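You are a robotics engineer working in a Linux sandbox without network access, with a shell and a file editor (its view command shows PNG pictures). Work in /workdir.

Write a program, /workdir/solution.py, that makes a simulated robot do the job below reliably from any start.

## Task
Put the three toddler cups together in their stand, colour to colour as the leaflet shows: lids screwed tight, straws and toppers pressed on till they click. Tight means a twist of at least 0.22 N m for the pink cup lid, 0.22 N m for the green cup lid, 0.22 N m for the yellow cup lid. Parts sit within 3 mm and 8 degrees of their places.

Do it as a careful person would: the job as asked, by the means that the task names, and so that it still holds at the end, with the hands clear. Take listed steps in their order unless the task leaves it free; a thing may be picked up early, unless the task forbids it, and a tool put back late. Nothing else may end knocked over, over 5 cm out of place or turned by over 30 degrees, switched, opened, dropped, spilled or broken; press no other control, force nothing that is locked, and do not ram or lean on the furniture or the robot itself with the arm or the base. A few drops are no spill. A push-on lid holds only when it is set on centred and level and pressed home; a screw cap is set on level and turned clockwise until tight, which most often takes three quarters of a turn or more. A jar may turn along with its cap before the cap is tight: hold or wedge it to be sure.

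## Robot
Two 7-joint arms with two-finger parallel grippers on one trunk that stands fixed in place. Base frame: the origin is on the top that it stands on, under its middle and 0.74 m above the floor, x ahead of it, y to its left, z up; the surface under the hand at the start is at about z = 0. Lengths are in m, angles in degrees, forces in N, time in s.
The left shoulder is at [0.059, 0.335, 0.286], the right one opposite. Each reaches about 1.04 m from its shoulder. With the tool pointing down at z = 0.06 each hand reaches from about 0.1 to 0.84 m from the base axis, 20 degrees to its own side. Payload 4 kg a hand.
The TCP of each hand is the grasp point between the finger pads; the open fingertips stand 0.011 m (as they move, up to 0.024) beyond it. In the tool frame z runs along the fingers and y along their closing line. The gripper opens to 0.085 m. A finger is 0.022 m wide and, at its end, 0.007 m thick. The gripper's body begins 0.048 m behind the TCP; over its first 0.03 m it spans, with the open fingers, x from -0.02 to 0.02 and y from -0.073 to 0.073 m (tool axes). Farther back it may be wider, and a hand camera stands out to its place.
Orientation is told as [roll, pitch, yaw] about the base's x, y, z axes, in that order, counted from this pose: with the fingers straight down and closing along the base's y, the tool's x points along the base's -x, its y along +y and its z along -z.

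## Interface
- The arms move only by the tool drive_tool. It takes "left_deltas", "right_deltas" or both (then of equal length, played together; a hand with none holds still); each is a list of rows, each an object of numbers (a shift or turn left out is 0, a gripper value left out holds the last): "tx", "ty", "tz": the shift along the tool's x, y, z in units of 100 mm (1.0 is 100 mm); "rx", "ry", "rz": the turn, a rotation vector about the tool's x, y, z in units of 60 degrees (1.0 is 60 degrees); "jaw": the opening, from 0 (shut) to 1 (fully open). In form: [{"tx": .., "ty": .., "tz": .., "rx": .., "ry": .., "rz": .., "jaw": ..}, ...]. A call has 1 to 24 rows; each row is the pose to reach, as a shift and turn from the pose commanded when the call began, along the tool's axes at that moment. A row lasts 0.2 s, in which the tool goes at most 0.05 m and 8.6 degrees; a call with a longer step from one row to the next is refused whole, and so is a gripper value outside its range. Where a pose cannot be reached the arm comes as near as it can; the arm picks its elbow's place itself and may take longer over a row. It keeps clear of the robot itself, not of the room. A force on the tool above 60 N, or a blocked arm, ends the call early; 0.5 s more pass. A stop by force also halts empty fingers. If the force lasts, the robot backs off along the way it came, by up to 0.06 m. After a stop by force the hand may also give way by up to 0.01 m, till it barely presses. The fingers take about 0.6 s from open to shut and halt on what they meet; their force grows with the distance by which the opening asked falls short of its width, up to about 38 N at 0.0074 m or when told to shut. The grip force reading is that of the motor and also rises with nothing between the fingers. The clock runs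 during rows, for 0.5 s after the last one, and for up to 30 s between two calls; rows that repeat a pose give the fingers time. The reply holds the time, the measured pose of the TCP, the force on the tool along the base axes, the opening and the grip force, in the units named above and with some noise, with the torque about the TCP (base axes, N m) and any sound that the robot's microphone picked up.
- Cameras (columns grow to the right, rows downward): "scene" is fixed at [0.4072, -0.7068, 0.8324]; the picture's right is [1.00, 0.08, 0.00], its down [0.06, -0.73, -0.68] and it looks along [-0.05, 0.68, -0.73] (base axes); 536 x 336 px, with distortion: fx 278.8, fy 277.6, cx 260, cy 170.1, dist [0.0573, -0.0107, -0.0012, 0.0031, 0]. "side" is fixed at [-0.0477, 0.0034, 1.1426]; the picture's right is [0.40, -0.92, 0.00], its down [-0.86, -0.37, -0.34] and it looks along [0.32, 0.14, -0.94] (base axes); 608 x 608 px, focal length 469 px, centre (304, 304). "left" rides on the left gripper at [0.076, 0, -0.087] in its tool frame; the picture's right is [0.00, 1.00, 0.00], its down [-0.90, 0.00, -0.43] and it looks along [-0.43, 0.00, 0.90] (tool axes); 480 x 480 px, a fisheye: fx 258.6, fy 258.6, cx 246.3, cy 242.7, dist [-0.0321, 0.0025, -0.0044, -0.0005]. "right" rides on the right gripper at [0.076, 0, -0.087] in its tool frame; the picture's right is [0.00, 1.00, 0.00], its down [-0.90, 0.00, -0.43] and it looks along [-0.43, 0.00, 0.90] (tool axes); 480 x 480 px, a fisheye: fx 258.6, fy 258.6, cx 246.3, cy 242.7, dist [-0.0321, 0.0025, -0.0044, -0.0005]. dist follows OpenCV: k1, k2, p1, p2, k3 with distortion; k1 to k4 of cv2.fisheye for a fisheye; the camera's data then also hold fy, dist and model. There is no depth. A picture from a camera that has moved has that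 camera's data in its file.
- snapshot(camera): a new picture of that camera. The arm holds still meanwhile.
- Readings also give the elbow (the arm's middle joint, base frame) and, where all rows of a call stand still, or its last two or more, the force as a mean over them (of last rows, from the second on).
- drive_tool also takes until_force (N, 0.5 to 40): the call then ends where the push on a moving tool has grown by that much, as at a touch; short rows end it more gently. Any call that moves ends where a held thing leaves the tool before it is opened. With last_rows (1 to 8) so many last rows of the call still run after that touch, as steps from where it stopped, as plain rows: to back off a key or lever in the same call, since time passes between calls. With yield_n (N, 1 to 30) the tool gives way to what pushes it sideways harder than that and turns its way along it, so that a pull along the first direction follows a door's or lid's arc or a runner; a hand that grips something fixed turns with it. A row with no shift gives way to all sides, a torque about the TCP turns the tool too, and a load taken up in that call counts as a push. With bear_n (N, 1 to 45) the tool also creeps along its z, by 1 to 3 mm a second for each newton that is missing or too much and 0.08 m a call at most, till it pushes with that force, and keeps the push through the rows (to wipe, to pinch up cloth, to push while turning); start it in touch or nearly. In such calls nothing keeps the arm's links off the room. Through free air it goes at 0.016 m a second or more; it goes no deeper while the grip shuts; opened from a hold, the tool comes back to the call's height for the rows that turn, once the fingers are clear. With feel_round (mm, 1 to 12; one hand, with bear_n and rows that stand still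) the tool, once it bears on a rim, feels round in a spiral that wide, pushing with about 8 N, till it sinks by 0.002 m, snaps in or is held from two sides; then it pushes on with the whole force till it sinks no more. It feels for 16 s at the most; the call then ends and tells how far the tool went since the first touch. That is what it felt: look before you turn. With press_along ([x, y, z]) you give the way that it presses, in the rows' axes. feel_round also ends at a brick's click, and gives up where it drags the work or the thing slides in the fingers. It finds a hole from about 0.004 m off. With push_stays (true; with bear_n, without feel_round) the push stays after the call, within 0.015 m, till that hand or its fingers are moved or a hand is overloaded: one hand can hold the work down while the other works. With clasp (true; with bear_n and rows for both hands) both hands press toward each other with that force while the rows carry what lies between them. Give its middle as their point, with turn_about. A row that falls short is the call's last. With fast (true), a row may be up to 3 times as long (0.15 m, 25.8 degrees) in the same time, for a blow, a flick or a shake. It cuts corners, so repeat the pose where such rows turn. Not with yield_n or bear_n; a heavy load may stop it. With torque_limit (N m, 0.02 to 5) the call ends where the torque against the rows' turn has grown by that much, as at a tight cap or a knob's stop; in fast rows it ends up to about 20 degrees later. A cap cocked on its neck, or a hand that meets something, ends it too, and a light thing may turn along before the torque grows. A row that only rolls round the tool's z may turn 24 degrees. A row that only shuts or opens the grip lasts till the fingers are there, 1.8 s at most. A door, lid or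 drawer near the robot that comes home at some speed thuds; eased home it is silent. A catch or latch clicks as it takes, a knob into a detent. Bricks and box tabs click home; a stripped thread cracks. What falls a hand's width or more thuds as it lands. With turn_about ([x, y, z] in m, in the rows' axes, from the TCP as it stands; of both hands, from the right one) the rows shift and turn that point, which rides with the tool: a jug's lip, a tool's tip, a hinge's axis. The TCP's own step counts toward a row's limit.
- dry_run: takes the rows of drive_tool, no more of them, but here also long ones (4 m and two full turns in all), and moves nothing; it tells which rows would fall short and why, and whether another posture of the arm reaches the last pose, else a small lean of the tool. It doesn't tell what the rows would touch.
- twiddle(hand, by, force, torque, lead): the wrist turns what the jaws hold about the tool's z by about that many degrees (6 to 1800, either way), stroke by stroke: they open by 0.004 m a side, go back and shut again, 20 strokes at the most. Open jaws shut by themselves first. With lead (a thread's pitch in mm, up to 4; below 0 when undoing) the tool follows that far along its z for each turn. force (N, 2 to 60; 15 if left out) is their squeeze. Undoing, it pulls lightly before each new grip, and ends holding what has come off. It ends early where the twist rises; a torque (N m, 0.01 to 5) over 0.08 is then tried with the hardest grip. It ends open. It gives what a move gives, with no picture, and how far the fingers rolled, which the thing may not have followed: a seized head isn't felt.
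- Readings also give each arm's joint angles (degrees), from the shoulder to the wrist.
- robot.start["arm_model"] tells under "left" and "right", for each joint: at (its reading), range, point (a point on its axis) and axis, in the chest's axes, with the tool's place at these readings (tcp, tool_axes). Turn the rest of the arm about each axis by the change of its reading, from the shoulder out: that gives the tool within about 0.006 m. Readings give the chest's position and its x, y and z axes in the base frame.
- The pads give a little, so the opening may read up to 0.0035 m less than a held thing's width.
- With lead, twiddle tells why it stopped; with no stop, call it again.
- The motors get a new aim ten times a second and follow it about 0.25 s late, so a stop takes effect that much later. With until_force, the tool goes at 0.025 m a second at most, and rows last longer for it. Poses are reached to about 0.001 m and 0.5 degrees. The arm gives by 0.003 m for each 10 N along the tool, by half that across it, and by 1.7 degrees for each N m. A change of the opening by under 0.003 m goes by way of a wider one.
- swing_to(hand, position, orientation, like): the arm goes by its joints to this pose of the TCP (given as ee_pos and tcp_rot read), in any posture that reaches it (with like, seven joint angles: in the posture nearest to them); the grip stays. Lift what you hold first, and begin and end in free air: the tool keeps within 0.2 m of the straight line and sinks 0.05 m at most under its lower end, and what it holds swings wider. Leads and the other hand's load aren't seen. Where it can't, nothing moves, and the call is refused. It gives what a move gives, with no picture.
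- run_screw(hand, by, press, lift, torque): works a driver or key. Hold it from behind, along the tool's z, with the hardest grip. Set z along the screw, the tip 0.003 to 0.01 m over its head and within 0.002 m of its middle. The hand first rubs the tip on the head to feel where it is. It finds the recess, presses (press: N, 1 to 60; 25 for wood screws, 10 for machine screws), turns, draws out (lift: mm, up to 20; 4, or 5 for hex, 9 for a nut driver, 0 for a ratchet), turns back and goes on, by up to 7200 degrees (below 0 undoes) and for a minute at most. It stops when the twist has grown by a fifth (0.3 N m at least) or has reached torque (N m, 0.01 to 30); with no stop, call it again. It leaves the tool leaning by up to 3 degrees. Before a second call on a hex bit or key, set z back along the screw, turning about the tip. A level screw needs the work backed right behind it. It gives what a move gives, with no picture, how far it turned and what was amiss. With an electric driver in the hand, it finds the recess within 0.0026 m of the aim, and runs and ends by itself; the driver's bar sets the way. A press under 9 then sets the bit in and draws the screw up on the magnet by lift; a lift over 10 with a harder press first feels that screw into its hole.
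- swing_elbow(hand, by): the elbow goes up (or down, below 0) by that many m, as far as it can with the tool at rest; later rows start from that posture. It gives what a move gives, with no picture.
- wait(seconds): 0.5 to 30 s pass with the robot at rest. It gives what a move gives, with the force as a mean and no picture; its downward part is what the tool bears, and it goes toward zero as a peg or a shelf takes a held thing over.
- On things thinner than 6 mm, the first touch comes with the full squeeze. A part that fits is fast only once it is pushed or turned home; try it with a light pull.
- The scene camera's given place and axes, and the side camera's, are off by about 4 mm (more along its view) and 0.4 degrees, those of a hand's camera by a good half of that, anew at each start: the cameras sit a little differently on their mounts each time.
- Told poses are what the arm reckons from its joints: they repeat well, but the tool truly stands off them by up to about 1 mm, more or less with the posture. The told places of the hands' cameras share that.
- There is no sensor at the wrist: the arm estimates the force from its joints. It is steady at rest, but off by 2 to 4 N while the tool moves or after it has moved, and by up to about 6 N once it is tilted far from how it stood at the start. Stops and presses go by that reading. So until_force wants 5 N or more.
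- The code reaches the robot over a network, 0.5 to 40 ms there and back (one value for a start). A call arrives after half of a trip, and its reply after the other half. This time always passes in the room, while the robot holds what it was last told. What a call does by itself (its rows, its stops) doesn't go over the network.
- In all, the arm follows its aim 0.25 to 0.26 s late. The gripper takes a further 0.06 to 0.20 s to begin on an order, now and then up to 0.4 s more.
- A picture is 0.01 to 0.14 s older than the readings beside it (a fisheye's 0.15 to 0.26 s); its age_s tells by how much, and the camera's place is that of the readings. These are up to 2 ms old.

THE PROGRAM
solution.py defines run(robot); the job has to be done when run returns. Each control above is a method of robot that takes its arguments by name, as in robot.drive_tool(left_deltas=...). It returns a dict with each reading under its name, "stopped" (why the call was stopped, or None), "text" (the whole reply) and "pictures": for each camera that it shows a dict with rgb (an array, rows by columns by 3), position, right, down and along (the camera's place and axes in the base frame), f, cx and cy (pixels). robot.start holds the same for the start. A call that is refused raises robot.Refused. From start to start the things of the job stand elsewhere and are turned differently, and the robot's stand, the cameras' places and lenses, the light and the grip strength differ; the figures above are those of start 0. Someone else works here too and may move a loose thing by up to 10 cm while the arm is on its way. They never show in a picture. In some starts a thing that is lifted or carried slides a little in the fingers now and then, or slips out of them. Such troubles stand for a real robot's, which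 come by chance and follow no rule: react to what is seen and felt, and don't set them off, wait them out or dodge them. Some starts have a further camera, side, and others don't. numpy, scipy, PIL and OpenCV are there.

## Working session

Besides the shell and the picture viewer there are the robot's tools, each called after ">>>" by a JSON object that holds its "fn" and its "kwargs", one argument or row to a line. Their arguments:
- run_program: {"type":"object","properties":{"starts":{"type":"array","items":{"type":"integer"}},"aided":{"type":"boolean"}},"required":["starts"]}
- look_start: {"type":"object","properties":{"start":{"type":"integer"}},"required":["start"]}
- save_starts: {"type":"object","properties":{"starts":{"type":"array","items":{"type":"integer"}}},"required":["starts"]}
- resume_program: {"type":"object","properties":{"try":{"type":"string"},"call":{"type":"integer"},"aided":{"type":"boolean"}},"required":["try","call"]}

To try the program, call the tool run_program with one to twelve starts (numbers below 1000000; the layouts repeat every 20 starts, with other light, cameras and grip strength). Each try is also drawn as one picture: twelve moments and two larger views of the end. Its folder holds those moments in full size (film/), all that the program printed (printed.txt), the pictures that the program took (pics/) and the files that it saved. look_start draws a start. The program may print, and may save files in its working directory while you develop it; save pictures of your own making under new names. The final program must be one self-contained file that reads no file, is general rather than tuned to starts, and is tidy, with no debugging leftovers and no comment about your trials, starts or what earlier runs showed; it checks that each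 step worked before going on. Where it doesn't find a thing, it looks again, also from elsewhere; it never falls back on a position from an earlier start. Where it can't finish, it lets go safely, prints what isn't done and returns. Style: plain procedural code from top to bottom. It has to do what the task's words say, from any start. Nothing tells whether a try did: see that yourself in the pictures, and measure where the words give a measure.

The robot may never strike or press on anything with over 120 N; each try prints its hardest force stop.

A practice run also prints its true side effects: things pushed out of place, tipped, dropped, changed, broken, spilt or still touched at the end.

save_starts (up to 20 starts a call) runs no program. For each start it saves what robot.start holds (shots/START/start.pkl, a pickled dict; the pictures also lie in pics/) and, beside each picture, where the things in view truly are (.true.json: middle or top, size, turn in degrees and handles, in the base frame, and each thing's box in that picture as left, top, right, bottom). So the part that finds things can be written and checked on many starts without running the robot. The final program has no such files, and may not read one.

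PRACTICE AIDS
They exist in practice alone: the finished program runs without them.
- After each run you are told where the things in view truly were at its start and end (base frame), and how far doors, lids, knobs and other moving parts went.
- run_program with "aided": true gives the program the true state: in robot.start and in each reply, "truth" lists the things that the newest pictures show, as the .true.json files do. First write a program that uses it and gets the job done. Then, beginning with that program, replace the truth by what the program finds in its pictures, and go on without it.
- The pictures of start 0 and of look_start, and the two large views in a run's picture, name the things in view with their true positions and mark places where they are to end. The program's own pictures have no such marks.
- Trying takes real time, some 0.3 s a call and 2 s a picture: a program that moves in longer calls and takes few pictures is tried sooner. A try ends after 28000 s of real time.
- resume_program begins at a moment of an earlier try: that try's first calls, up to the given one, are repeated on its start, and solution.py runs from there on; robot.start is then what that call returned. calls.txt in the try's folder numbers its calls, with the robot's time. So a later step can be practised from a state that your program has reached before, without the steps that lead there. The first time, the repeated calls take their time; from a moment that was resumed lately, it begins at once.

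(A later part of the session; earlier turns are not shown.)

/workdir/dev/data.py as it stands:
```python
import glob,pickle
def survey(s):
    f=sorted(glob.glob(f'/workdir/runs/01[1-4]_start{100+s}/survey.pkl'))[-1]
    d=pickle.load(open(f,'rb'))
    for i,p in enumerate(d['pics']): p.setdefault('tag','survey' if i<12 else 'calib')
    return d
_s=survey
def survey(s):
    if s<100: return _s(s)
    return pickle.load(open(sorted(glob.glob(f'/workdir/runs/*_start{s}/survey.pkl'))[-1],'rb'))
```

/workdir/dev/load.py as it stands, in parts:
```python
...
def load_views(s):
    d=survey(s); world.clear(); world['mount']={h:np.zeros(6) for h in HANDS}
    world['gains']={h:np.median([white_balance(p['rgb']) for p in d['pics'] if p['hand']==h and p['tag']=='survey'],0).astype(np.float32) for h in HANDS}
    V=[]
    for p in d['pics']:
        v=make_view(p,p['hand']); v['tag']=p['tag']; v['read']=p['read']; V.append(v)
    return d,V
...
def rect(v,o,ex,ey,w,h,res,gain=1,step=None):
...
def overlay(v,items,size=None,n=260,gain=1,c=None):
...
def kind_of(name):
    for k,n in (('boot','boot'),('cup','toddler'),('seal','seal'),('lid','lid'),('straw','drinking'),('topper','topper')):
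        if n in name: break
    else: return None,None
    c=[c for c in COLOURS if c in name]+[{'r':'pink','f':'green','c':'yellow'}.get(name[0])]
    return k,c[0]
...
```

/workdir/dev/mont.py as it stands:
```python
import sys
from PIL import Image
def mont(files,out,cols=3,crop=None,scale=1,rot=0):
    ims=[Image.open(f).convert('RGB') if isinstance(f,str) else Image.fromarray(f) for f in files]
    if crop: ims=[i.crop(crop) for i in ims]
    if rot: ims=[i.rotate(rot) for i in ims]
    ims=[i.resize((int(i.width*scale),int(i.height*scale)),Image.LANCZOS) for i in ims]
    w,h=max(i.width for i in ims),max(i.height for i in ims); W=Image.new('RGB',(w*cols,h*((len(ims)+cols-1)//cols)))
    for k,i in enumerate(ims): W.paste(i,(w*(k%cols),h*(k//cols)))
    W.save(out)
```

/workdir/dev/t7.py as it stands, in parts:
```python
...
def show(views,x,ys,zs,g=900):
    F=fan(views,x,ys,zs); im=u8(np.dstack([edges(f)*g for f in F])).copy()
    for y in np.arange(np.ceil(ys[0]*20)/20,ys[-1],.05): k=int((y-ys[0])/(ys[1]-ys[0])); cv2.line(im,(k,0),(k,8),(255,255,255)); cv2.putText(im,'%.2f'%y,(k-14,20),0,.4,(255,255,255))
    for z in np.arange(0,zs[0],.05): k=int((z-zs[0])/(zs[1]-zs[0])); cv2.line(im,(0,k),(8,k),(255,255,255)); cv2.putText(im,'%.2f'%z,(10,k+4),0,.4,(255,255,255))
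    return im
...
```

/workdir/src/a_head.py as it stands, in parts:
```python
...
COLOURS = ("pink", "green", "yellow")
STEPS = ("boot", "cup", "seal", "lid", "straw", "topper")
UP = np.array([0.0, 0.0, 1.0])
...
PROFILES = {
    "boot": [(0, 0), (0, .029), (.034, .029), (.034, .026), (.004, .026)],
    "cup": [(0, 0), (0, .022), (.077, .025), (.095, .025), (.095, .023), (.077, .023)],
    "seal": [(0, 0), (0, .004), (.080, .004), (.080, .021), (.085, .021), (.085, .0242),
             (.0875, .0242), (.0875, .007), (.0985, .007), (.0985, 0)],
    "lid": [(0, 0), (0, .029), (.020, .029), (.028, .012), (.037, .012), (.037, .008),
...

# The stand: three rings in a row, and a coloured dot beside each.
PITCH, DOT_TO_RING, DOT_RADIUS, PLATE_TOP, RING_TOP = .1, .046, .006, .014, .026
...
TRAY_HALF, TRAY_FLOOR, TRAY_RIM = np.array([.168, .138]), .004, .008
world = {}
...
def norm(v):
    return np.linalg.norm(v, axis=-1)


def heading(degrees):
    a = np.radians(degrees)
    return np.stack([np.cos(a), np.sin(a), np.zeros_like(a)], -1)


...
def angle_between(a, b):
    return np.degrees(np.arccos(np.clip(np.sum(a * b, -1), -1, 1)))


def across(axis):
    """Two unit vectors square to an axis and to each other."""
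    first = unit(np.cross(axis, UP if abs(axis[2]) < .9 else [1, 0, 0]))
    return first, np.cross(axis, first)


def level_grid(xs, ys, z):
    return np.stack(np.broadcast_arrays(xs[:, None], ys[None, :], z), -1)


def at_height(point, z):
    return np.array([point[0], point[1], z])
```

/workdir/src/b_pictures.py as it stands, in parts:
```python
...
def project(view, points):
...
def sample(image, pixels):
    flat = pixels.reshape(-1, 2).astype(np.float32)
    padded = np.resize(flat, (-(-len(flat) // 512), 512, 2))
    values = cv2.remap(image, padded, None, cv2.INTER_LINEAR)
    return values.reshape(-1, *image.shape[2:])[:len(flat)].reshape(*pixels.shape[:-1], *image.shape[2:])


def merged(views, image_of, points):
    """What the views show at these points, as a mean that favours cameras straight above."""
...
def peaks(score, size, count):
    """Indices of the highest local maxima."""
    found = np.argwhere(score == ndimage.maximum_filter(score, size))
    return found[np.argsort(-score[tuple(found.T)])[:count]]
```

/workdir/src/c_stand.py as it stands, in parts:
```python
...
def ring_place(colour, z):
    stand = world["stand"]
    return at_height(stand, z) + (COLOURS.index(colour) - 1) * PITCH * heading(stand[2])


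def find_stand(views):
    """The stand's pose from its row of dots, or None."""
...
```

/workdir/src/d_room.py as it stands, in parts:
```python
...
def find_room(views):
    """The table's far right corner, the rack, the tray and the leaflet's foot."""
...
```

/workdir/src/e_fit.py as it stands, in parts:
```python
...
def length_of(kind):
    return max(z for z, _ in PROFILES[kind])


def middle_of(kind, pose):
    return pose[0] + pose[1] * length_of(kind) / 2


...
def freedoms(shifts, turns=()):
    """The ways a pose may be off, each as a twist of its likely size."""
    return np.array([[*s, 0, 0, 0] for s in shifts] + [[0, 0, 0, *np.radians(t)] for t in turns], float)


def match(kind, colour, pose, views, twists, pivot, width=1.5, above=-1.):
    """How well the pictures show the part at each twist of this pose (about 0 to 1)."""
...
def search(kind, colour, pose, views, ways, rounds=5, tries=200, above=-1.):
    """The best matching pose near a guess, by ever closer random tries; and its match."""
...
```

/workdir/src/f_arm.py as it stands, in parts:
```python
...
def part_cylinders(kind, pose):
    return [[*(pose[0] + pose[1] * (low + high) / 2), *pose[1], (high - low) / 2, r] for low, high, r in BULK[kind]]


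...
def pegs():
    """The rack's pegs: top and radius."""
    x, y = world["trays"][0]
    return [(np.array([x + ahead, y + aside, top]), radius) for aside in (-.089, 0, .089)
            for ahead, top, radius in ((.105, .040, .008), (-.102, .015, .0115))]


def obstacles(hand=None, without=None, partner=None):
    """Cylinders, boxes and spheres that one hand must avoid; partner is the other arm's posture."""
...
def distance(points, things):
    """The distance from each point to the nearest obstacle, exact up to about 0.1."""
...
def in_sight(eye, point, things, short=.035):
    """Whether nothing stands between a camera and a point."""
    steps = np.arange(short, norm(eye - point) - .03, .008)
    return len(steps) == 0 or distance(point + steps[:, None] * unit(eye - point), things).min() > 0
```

View /workdir/v/a.png

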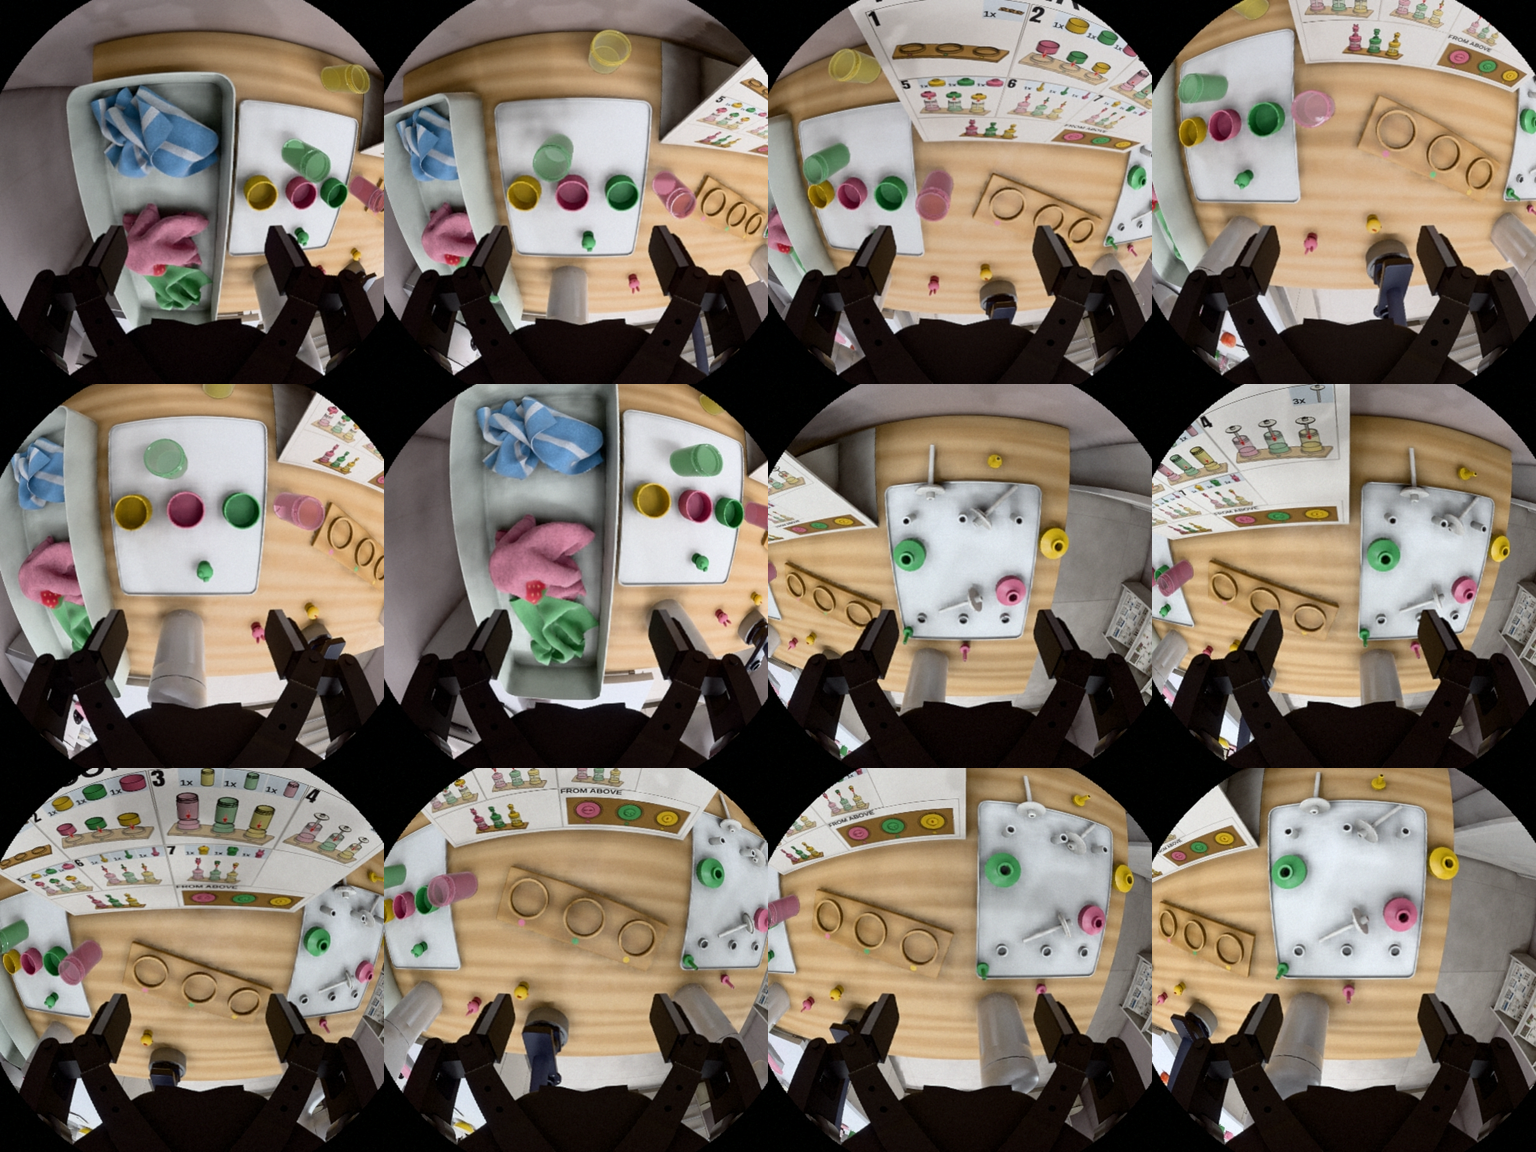

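```bash
cd /workdir && cat > src/g_find.py <<'E'
# ---------------------------------------------------------------- finding the parts

def floor_at(point):
    if "stand" in world:
        along = heading(world["stand"][2])
        offset = point - ring_place("green", 0)
        if abs(offset @ along) < .15 and abs(offset @ np.cross(UP, along) + .006) < .05:
            return PLATE_TOP
    return TRAY_FLOOR * any((np.abs(point[:2] - middle) < TRAY_HALF).all() for middle in world["trays"])


def resting(kind, middle, tilt, azimuth=0.):
    """The pose of a part that rests with its middle over a point, its axis tilted that way."""
    axis = np.cos(np.radians(tilt)) * UP + np.sin(np.radians(tilt)) * heading(azimuth)
    lowest = min(z * axis[2] - r * norm(axis[:2]) for z, r in PROFILES[kind])
    return at_height(middle - axis * length_of(kind) / 2, floor_at(middle) - lowest), axis


def is_upright(pose):
    return abs(pose[1][2]) > .99


def slack(pose, shift, swing=0., lift=0.):
    """The freedoms of a resting part: over the table, and round and about if it lies."""
    shifts = [(shift, 0, 0), (0, shift, 0)] + [(0, 0, lift)] * (lift > 0)
    if is_upright(pose):
        return freedoms(shifts)
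    return freedoms(shifts, [swing * UP, min(swing, 4) * across(pose[1])[0]])


def best_views(views, point, things, count):
    """The nearest views that show a point."""
    showing = [view for view in views if sample(view["clear"], project(view, point)) > .5]
    showing.sort(key=lambda view: norm(view["eye"] - point))
    return [view for view in showing[:count + 3] if in_sight(view["eye"], point, things)][:count]


def tint(part):
    return None if part["kind"] == "seal" else part["colour"]


def table_grid(cell):
    x, y = world["corner"]
    return level_grid(np.arange(x - .72, x, cell), np.arange(y - .03, y + 1.09, cell), .016)


def colour_spots(views, colour, things):
    """Places on the table where something of this colour is."""
    grid = table_grid(.003)
    seen = merged(views, lambda view: view["masks"][colour], grid).astype(np.float32)
    seen = cv2.GaussianBlur(seen, (0, 0), 1.5) + .3 * cv2.GaussianBlur(seen, (0, 0), 6)
    spots = np.array([grid[i, j] for i, j in peaks(seen, 13, 30) if seen[i, j] > .25]).reshape(-1, 3)
    return spots[distance(spots + .016 * UP, things) > 0][:9] if len(spots) else spots


def rough_fit(kind, colour, spot, tilt, views):
    """The best place, and heading, for a part with this tilt near a spot; and its match."""
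    reach = .012 if tilt % 180 == 0 else .02
    steps = np.linspace(-reach, reach, 9 if tilt % 180 == 0 else 11)
    twists = np.pad(level_grid(steps, steps, 0).reshape(-1, 3), ((0, 0), (0, 3)))
    best = None, -1
    for azimuth in np.arange(0, 360, 360 if tilt % 180 == 0 else 30):
        pose = resting(kind, spot, tilt, azimuth)
        scores = match(kind, colour, pose, views[:2], twists, spot, 3)
        if scores.max() > best[1]:
            best = resting(kind, spot + twists[scores.argmax(), :3], tilt, azimuth), scores.max()
    if best[1] < .15:
        return best
    return search(kind, colour, best[0], views, slack(best[0], .003, 10, .002 * (tilt % 180 > 0)), 4, 100)


def tube_guesses(views, things):
    """Poses of toppled seals along the thin pale streaks that the views show."""
    cell = .0015
    steps = np.arange(-.2, .2, cell)
    x, y = np.meshgrid(*[np.arange(-24, 25) * cell] * 2, indexing="ij")
    found = []
    for view in views:
        grid = at_height(view["eye"], .015) + level_grid(steps, steps, 0)
        pixels = project(view, grid)
        pale = np.log(sample(view["rgb"], pixels).min(-1) + 40)
        usable = cv2.erode(sample(view["clear"], pixels), np.ones((15, 15))) > .5
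        streaks = []
        for angle in np.radians(np.arange(0, 180, 7.5)):
            along, aside = x * np.cos(angle) + y * np.sin(angle), y * np.cos(angle) - x * np.sin(angle)
            bands = [(np.abs(along) < .028) * np.exp(-((aside - offset) / .002) ** 2) for offset in (0, .0065, -.0065)]
            middle, left, right = (cv2.filter2D(pale, -1, band / band.sum()) for band in bands)
            streaks.append(np.minimum(middle - np.maximum(left, right), .15) + .2 * (middle - (left + right) / 2))
        streak = np.max(streaks, 0) * usable
        for i, j in peaks(streak, 15, 25):
            found.append((streak[i, j], grid[i, j], 7.5 * np.argmax([s[i, j] for s in streaks])))
    guesses = []
    for strength, place, angle in sorted(found, key=lambda streak: -streak[0]):
        on_rim = any(abs(abs(place[k] - middle[k]) - TRAY_HALF[k] + .003) < .01
                     and abs(heading(angle)[k]) < .15 for middle in world["trays"] for k in (0, 1))
        known = any(norm(place - p) < .015 and abs(heading(angle) @ heading(a)) > .96 for p, a in guesses)
        on_table = place[1] > world["corner"][1] - .03 and distance(place + .02 * UP, things) > -.009
        if strength > .02 and on_table and not on_rim and not known:
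            guesses.append((place, angle))
    return [resting("seal", place + .01 * heading(a), 76, a) for place, angle in guesses[:40] for a in (angle, angle + 180)]


def seal_fit(pose, views):
    """A seal's pose near a guess, and a match that counts its head most."""
    if is_upright(pose):
        ways = freedoms([(.002, 0, 0), (0, .002, 0), (0, 0, .002)], [(2, 0, 0), (0, 2, 0)])
    else:
        side = across(pose[1])[0]
        ways = freedoms([.01 * pose[1], .003 * side, .003 * UP], [4 * UP, 3 * side])
    pose, score = search("seal", None, pose, views[:2], ways, 5, 120)
    if score < .2:
        return pose, score
    pose, score = search("seal", None, pose, views, .3 * ways, 3, 120)
    head = match("seal", None, pose, views, np.zeros((1, 6)), pose[0], above=.079)[0]
    return pose, min(1.5 * head, .5 * (score + head))


def adopt(candidates, missing, least):
    """Gives each missing part the best of the poses found for it that is not taken up by another."""
    for score, kind, colour, pose in sorted(candidates, key=lambda candidate: -candidate[0]):
        takers = [part for part in missing if part["pose"] is None and (part["kind"], tint(part)) == (kind, colour)]
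        taken = [c for part in world["parts"] if part["pose"] is not None
                 for c in part_cylinders(part["kind"], part["pose"])]
        core = pose[0] + np.outer([.2, .5, .85], pose[1]) * length_of(kind)
        if score > least and takers and (not taken or distance(core, (np.array(taken), [], np.zeros((0, 4)))).min() > .003):
            takers[0].update(pose=pose, score=score)


def find_parts(views, missing, near=None):
    """Looks for the missing parts in these views, everywhere or within 0.16 m of a point."""
    def wanted(colour):
        return {part["kind"] for part in missing if part["pose"] is None and tint(part) == colour}

    def in_range(point):
        return near is None or norm((point - near)[:2]) < .16

    candidates = []
    for upright_only in (True, False):
        things = obstacles()
        for colour in filter(wanted, COLOURS):
            for spot in filter(in_range, colour_spots(views, colour, things)):
                showing = best_views(views, spot, things, 4)
                for kind in wanted(colour):
                    for tilt in RESTS[kind][:1] if upright_only else RESTS[kind][1:]:
                        pose, score = rough_fit(kind, colour, spot, tilt, showing)
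                        candidates.append((score, kind, colour, pose))
        adopt(candidates, missing, .55 if upright_only else .3)
    if wanted(None):
        things = obstacles()
        standing = [(at_height(top, TRAY_FLOOR), UP) for top, _ in pegs()]
        for guess in tube_guesses(views, things) + standing:
            if in_range(guess[0]):
                pose, score = seal_fit(guess, best_views(views, middle_of("seal", guess), things, 3))
                candidates.append((score, "seal", None, pose))
        adopt(candidates, missing, .25)
    world["debug"] = candidates
E
python3 - <<'E'
s=open('/workdir/src/a_head.py').read()
s=s.replace('''# The stand: three''','''# How each coloured part can come to rest: the angles of its axis from upright.
RESTS = {"boot": (0, 88, 180), "cup": (0, 88, 180), "lid": (0, 90, 148, 180), "straw": (0, 102), "topper": (0, 88)}

# The stand: three''')
open('/workdir/src/a_head.py','w').write(s)
E
cat > dev/u2.py <<'E'
exec(open('dev/load.py').read())
for s in map(int,sys.argv[1:]):
    d,V=load_views(s); V=[v for v in V if v['tag']=='survey']
    t0=time.time()
    world['stand']=find_stand(V); find_room(V)
    world['parts']=[dict(kind=k,colour=c,pose=None) for k in STEPS for c in COLOURS]
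    find_parts(V,world['parts'])
    out=[]
    for p in world['parts']:
        T=[t for t in d['truth'] if kind_of(t['name'])[0]==p['kind'] and (p['kind']=='seal' or kind_of(t['name'])[1]==p['colour'])]
        if p['pose'] is None: out.append(f"{p['colour'][0]}{p['kind']}:MISSING"); continue
        m=middle_of(p['kind'],p['pose']); e=min([norm((m-t['centre'])[:2])*1000 for t in T],default=-1)
        out.append(f"{p['colour'][0]}{p['kind']}:{p['score']:.2f}/{e:.0f}"+(f"t{angle_between(p['pose'][1],UP):.0f}" if not p['pose'][1][2]>.999 else '')+('!!' if e>7 else ''))
    S=[c for c in world['debug'] if c[1]=='seal']; T=[t for t in d['truth'] if 'seal' in t['name']]
    false=max([c[0] for c in S if min(norm((middle_of('seal',c[3])-t['centre'])[:2]) for t in T)>.03],default=0)
    print(s,f'{time.time()-t0:.0f}s',' '.join(out),f'falseseal {false:.2f}',len(S),flush=True)
E
(OMP_NUM_THREADS=1 python3 dev/u2.py 0 1 2 3 > v/o1.txt 2>&1 &  OMP_NUM_THREADS=1 python3 dev/u2.py 8 14 17 5 > v/o2.txt 2>&1; wait); cat v/o1.txt v/o2.txt
```

```text
Traceback (most recent call last):
  File "/workdir/dev/u2.py", line 7, in <module>
    find_parts(V,world['parts'])
    ~~~~~~~~~~^^^^^^^^^^^^^^^^^^
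  File "/workdir/src/g_find.py", line 142, in find_parts
    showing = best_views(views, spot, things, 4)
  File "/workdir/src/g_find.py", line 33, in best_views
    showing = [view for view in views if sample(view["clear"], project(view, point)) > .5]
                                         ~~~~~~^^^^^^^^^^^^^^^^^^^^^^^^^^^^^^^^^^^^^
  File "/workdir/src/b_pictures.py", line 74, in sample
    return values.reshape(-1, *image.shape[2:])[:len(flat)].reshape(*pixels.shape[:-1], *image.shape[2:])
           ~~~~~~~~~~~~~~~~~~~~~~~~~~~~~~~~~~~~~~~~~~~~~~~~~~~~~~~~^^^^^^^^^^^^^^^^^^^^^^^^^^^^^^^^^^^^^^
TypeError: reshape() takes exactly 1 argument (0 given)
Traceback (most recent call last):
  File "/workdir/dev/u2.py", line 7, in <module>
    find_parts(V,world['parts'])
    ~~~~~~~~~~^^^^^^^^^^^^^^^^^^
  File "/workdir/src/g_find.py", line 142, in find_parts
    showing = best_views(views, spot, things, 4)
  File "/workdir/src/g_find.py", line 33, in best_views
    showing = [view for view in views if sample(view["clear"], project(view, point)) > .5]
                                         ~~~~~~^^^^^^^^^^^^^^^^^^^^^^^^^^^^^^^^^^^^^
  File "/workdir/src/b_pictures.py", line 74, in sample
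    return values.reshape(-1, *image.shape[2:])[:len(flat)].reshape(*pixels.shape[:-1], *image.shape[2:])
           ~~~~~~~~~~~~~~~~~~~~~~~~~~~~~~~~~~~~~~~~~~~~~~~~~~~~~~~~^^^^^^^^^^^^^^^^^^^^^^^^^^^^^^^^^^^^^^
TypeError: reshape() takes exactly 1 argument (0 given)
```

```bash
cd /workdir && sed -i 's/\.reshape(\*pixels.shape\[:-1\], \*image.shape\[2:\])/.reshape(pixels.shape[:-1] + image.shape[2:])/' src/b_pictures.py && export OMP_NUM_THREADS=1 OPENBLAS_NUM_THREADS=1; (python3 dev/u2.py 0 1 2 3 > v/o1.txt 2>&1 &  python3 dev/u2.py 8 14 17 5 > v/o2.txt 2>&1; wait); cat v/o1.txt v/o2.txt
```

```text
0 30s pboot:0.76/1 gboot:0.76/2 yboot:0.84/1 pcup:0.76/1 gcup:0.72/0 ycup:0.85/1 pseal:0.66/6t76 gseal:0.52/6t74 yseal:0.42/6t76 plid:0.90/6 glid:0.90/6 ylid:0.61/-1 pstraw:0.76/5 gstraw:0.77/6 ystraw:0.76/-1 ptopper:0.59/2 gtopper:0.65/1 ytopper:0.74/-1 falseseal 0.40 86
1 23s pboot:0.83/2 gboot:0.85/3 yboot:0.66/2 pcup:0.69/2 gcup:0.76/1 ycup:0.69/2 pseal:0.51/3t80 gseal:0.49/5t79 yseal:0.48/4t77 plid:0.89/3 glid:0.83/3 ylid:0.90/-1 pstraw:0.71/6 gstraw:0.78/3 ystraw:0.73/-1 ptopper:0.69/3 gtopper:0.89/3 ytopper:0.89/-1 falseseal 0.34 86
2 25s pboot:0.81/2 gboot:0.82/1 yboot:0.92/1 pcup:0.60/1 gcup:0.66/2 ycup:0.68/0 pseal:0.56/1t75 gseal:0.49/2t79 yseal:0.34/691t80!! plid:0.90/1 glid:0.90/1 ylid:0.84/-1 pstraw:0.74/1 gstraw:0.75/1 ystraw:0.80/-1 ptopper:0.73/4 gtopper:0.75/2 ytopper:0.73/-1 falseseal 0.34 86
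3 26s pboot:0.74/2 gboot:0.84/2 yboot:0.90/3 pcup:0.63/1 gcup:0.71/2 ycup:0.73/1 pseal:0.56/3t75 gseal:0.45/803t68!! yseal:0.45/630t72!! plid:0.87/3 glid:0.87/2 ylid:0.78/-1 pstraw:0.77/3 gstraw:0.73/2 ystraw:0.73/-1 ptopper:0.71/2 gtopper:0.74/2 ytopper:0.66/-1 falseseal 0.45 86
8 27s pboot:0.90/2 gboot:0.87/2 yboot:0.93/3 pcup:0.63/2 gcup:0.67/2 ycup:0.59/2 pseal:0.51/2t80 gseal:0.46/4t77 yseal:0.45/73t72!! plid:0.73/5 glid:0.86/3 ylid:0.91/-1 pstraw:0.65/4 gstraw:0.80/2 ystraw:0.66/-1 ptopper:0.56/3 gtopper:0.85/3 ytopper:0.57/-1 falseseal 0.45 86
14 24s pboot:0.89/4 gboot:0.87/2 yboot:0.95/2 pcup:0.62/1 gcup:0.66/3 ycup:0.59/3 pseal:0.58/3t73 gseal:0.38/4t77 yseal:0.31/186t78!! plid:0.87/4 glid:0.67/3 ylid:0.69/-1 pstraw:0.68/1 gstraw:0.63/4t98 ystraw:0.58/-1 ptopper:0.65/3 gtopper:0.84/3 ytopper:0.80/-1 falseseal 0.49 86
17 25s pboot:0.83/2 gboot:0.94/3 yboot:0.72/2 pcup:0.57/2 gcup:0.66/3 ycup:0.59/4 pseal:0.56/3t80 gseal:0.45/3t80 yseal:0.37/201t80!! plid:0.82/4 glid:0.77/3 ylid:0.94/-1 pstraw:0.73/3t104 gstraw:0.75/4 ystraw:0.71/-1 ptopper:0.79/3 gtopper:0.88/4 ytopper:0.70/-1 falseseal 0.54 86
5 30s pboot:0.79/4 gboot:0.86/3 yboot:0.63/4 pcup:0.61/3 gcup:0.74/3 ycup:0.75/3 pseal:0.61/2t71 gseal:0.49/7t77 yseal:0.48/619t76!! plid:0.56/4 glid:0.66/5 ylid:0.83/-1 pstraw:0.67/3 gstraw:0.75/5 ystraw:0.58/-1 ptopper:0.62/4 gtopper:0.51/7 ytopper:0.40/-1 falseseal 0.48 86
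```

```bash
cd /workdir && cat > dev/u3.py <<'E'
exec(open('dev/load.py').read())
ims=[]
for s in map(int,sys.argv[1:]):
    d,V=load_views(s); V=[v for v in V if v['tag']=='survey']
    world['stand']=find_stand(V); find_room(V)
    world['parts']=[dict(kind=k,colour=c,pose=None) for k in STEPS for c in COLOURS]
    find_parts(V,world['parts'])
    S=sorted([c for c in world['debug'] if c[1]=='seal'],key=lambda c:-c[0]); T=[t for t in d['truth'] if 'seal' in t['name']]
    world['parts']=[p for p in world['parts'] if p['kind']!='seal']; things=obstacles()
    shown=[]
    for c in S:
        m=middle_of('seal',c[3])
        if any(norm(m-o)<.01 for o in shown): continue
        shown.append(m); B=best_views(V,m,things,3)
        im=overlay(B[0],[('seal',c[3])],n=190); e=min(norm((m-t['centre'])[:2]) for t in T)
        cv2.putText(im,f'{s} {c[0]:.2f} e{e*1000:.0f} n{len(B)}',(2,12),0,.45,(255,0,0) if e>.008 else (0,120,0)); ims.append(im)
        if len(shown)==8: break
mont(ims,'v/a.png',cols=8)
E
python3 dev/u3.py 2 3 8 14 17 5
```

```text
Traceback (most recent call last):
  File "/workdir/dev/u3.py", line 15, in <module>
    im=overlay(B[0],[('seal',c[3])],n=190); e=min(norm((m-t['centre'])[:2]) for t in T)
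               ~^^^
IndexError: list index out of range
```

View /workdir/v/a.png

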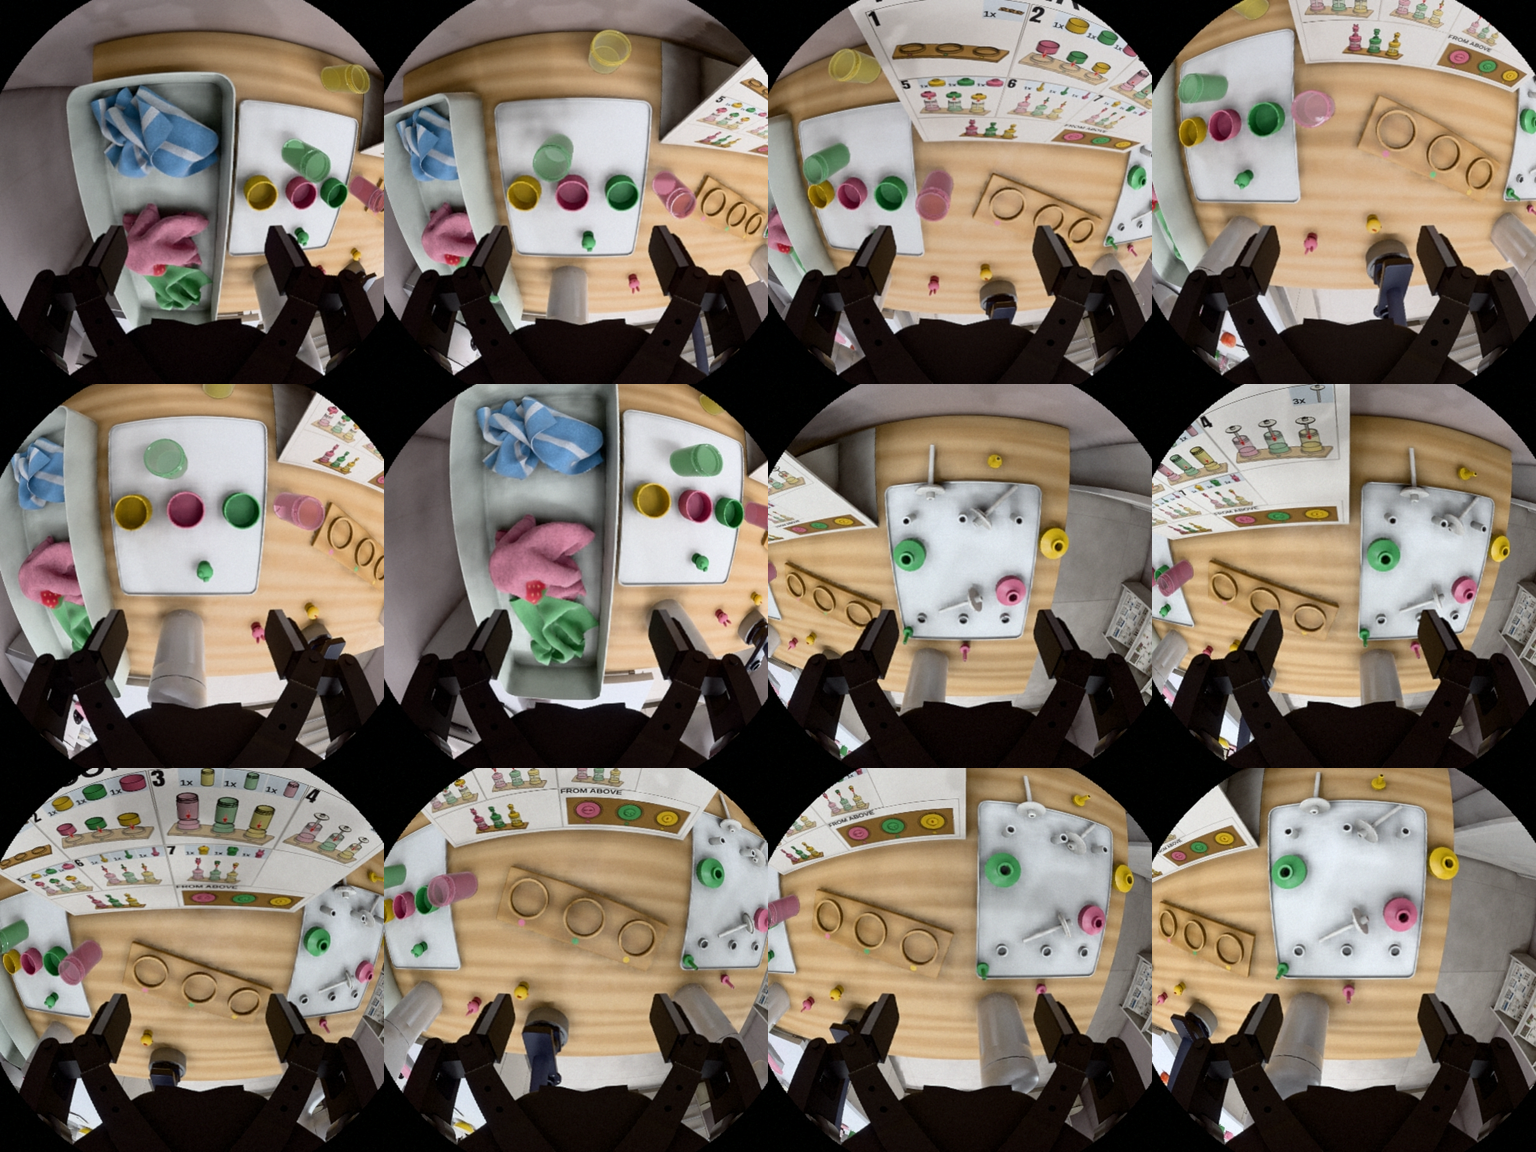

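```bash
cd /workdir && sed -i 's/B=best_views(V,m,things,3)/B=best_views(V,m,things,3); B0=B or sorted(V,key=lambda v:norm(v["eye"]-m))/; s/overlay(B\[0\]/overlay(B0[0]/' dev/u3.py && rm v/a.png && python3 dev/u3.py 2 3 8 14 17 5 && echo ok
```

```text
ok
```

View /workdir/v/a.png

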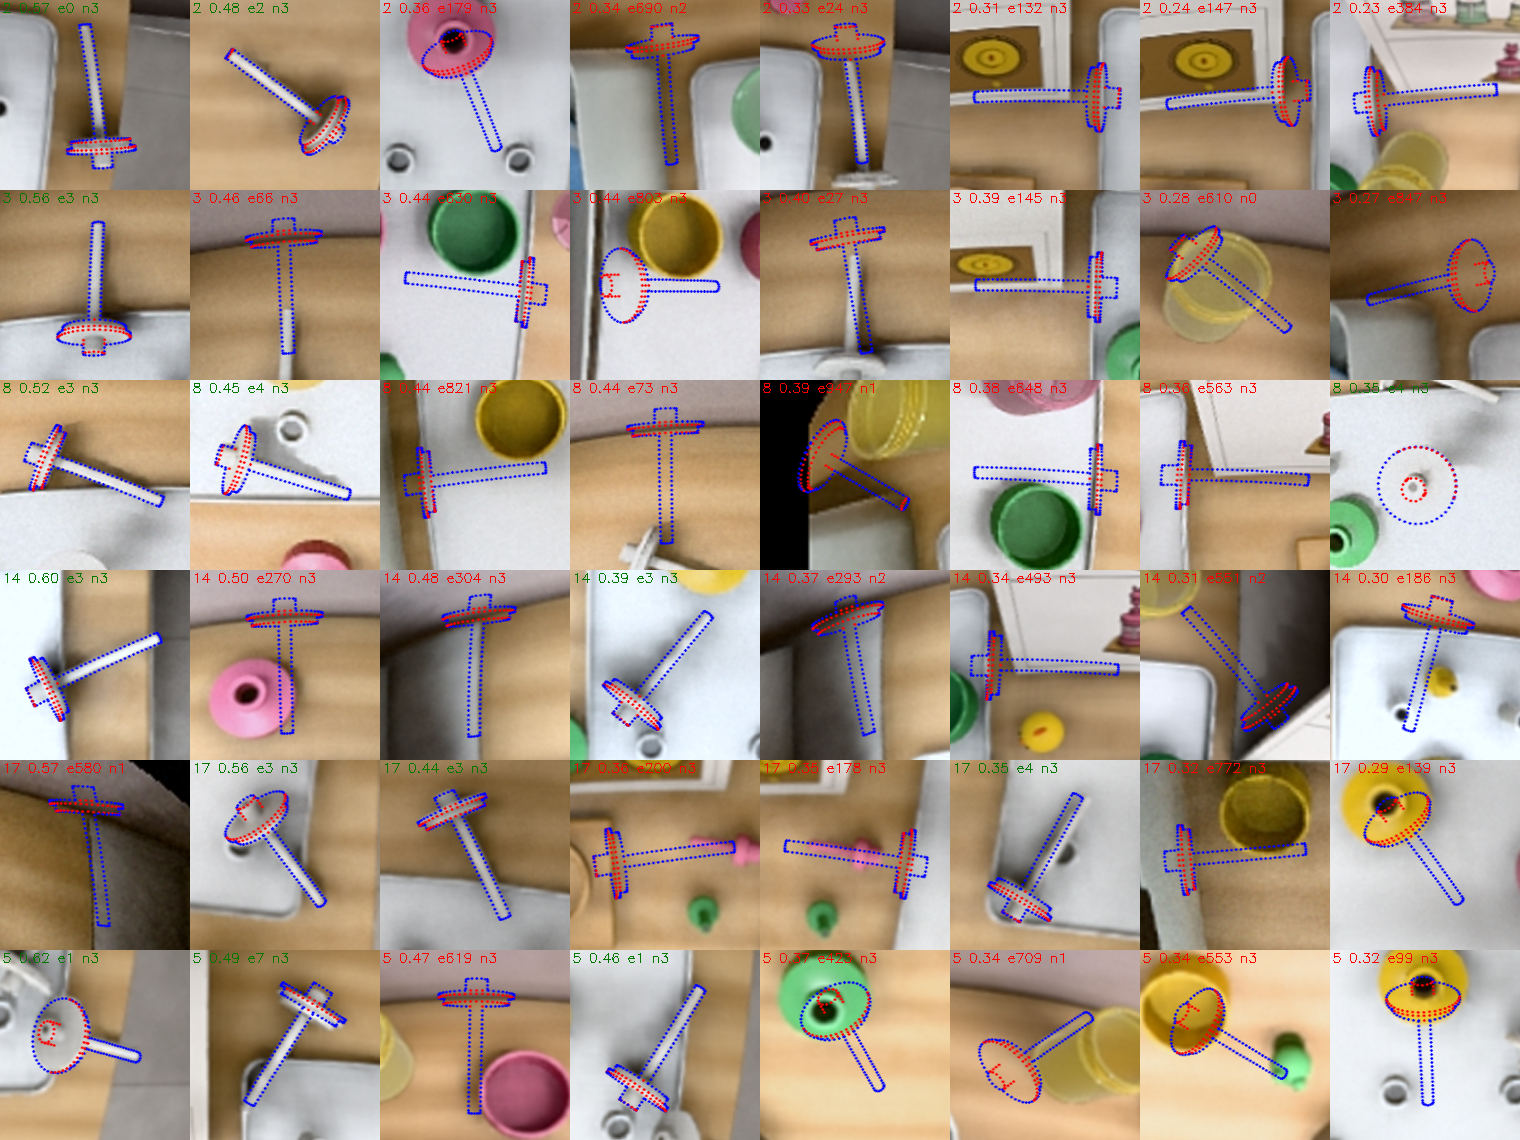

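```bash
cd /workdir && cat > dev/u4.py <<'E'
exec(open('dev/load.py').read())
ims=[]
for s in range(20):
    d,V=load_views(s); V=[v for v in V if v['tag']=='survey']
    for t in d['truth']:
        if 'seal' in t['name']:
            m=np.array(t['centre']); v=sorted([v for v in V if sample(v['clear'],project(v,m))>.5],key=lambda v:norm(v['eye']-m))[0]
            im=rect(v,m,(0,-1,0),(-1,0,0),.14,.14,.001)
            cv2.putText(im,f'{s} t{t["tilt"]}',(2,12),0,.45,(255,0,0)); ims.append(im)
mont(ims,'v/a.png',cols=9,scale=1.2)
E
python3 dev/u4.py && echo ok
```

```text
ok
```

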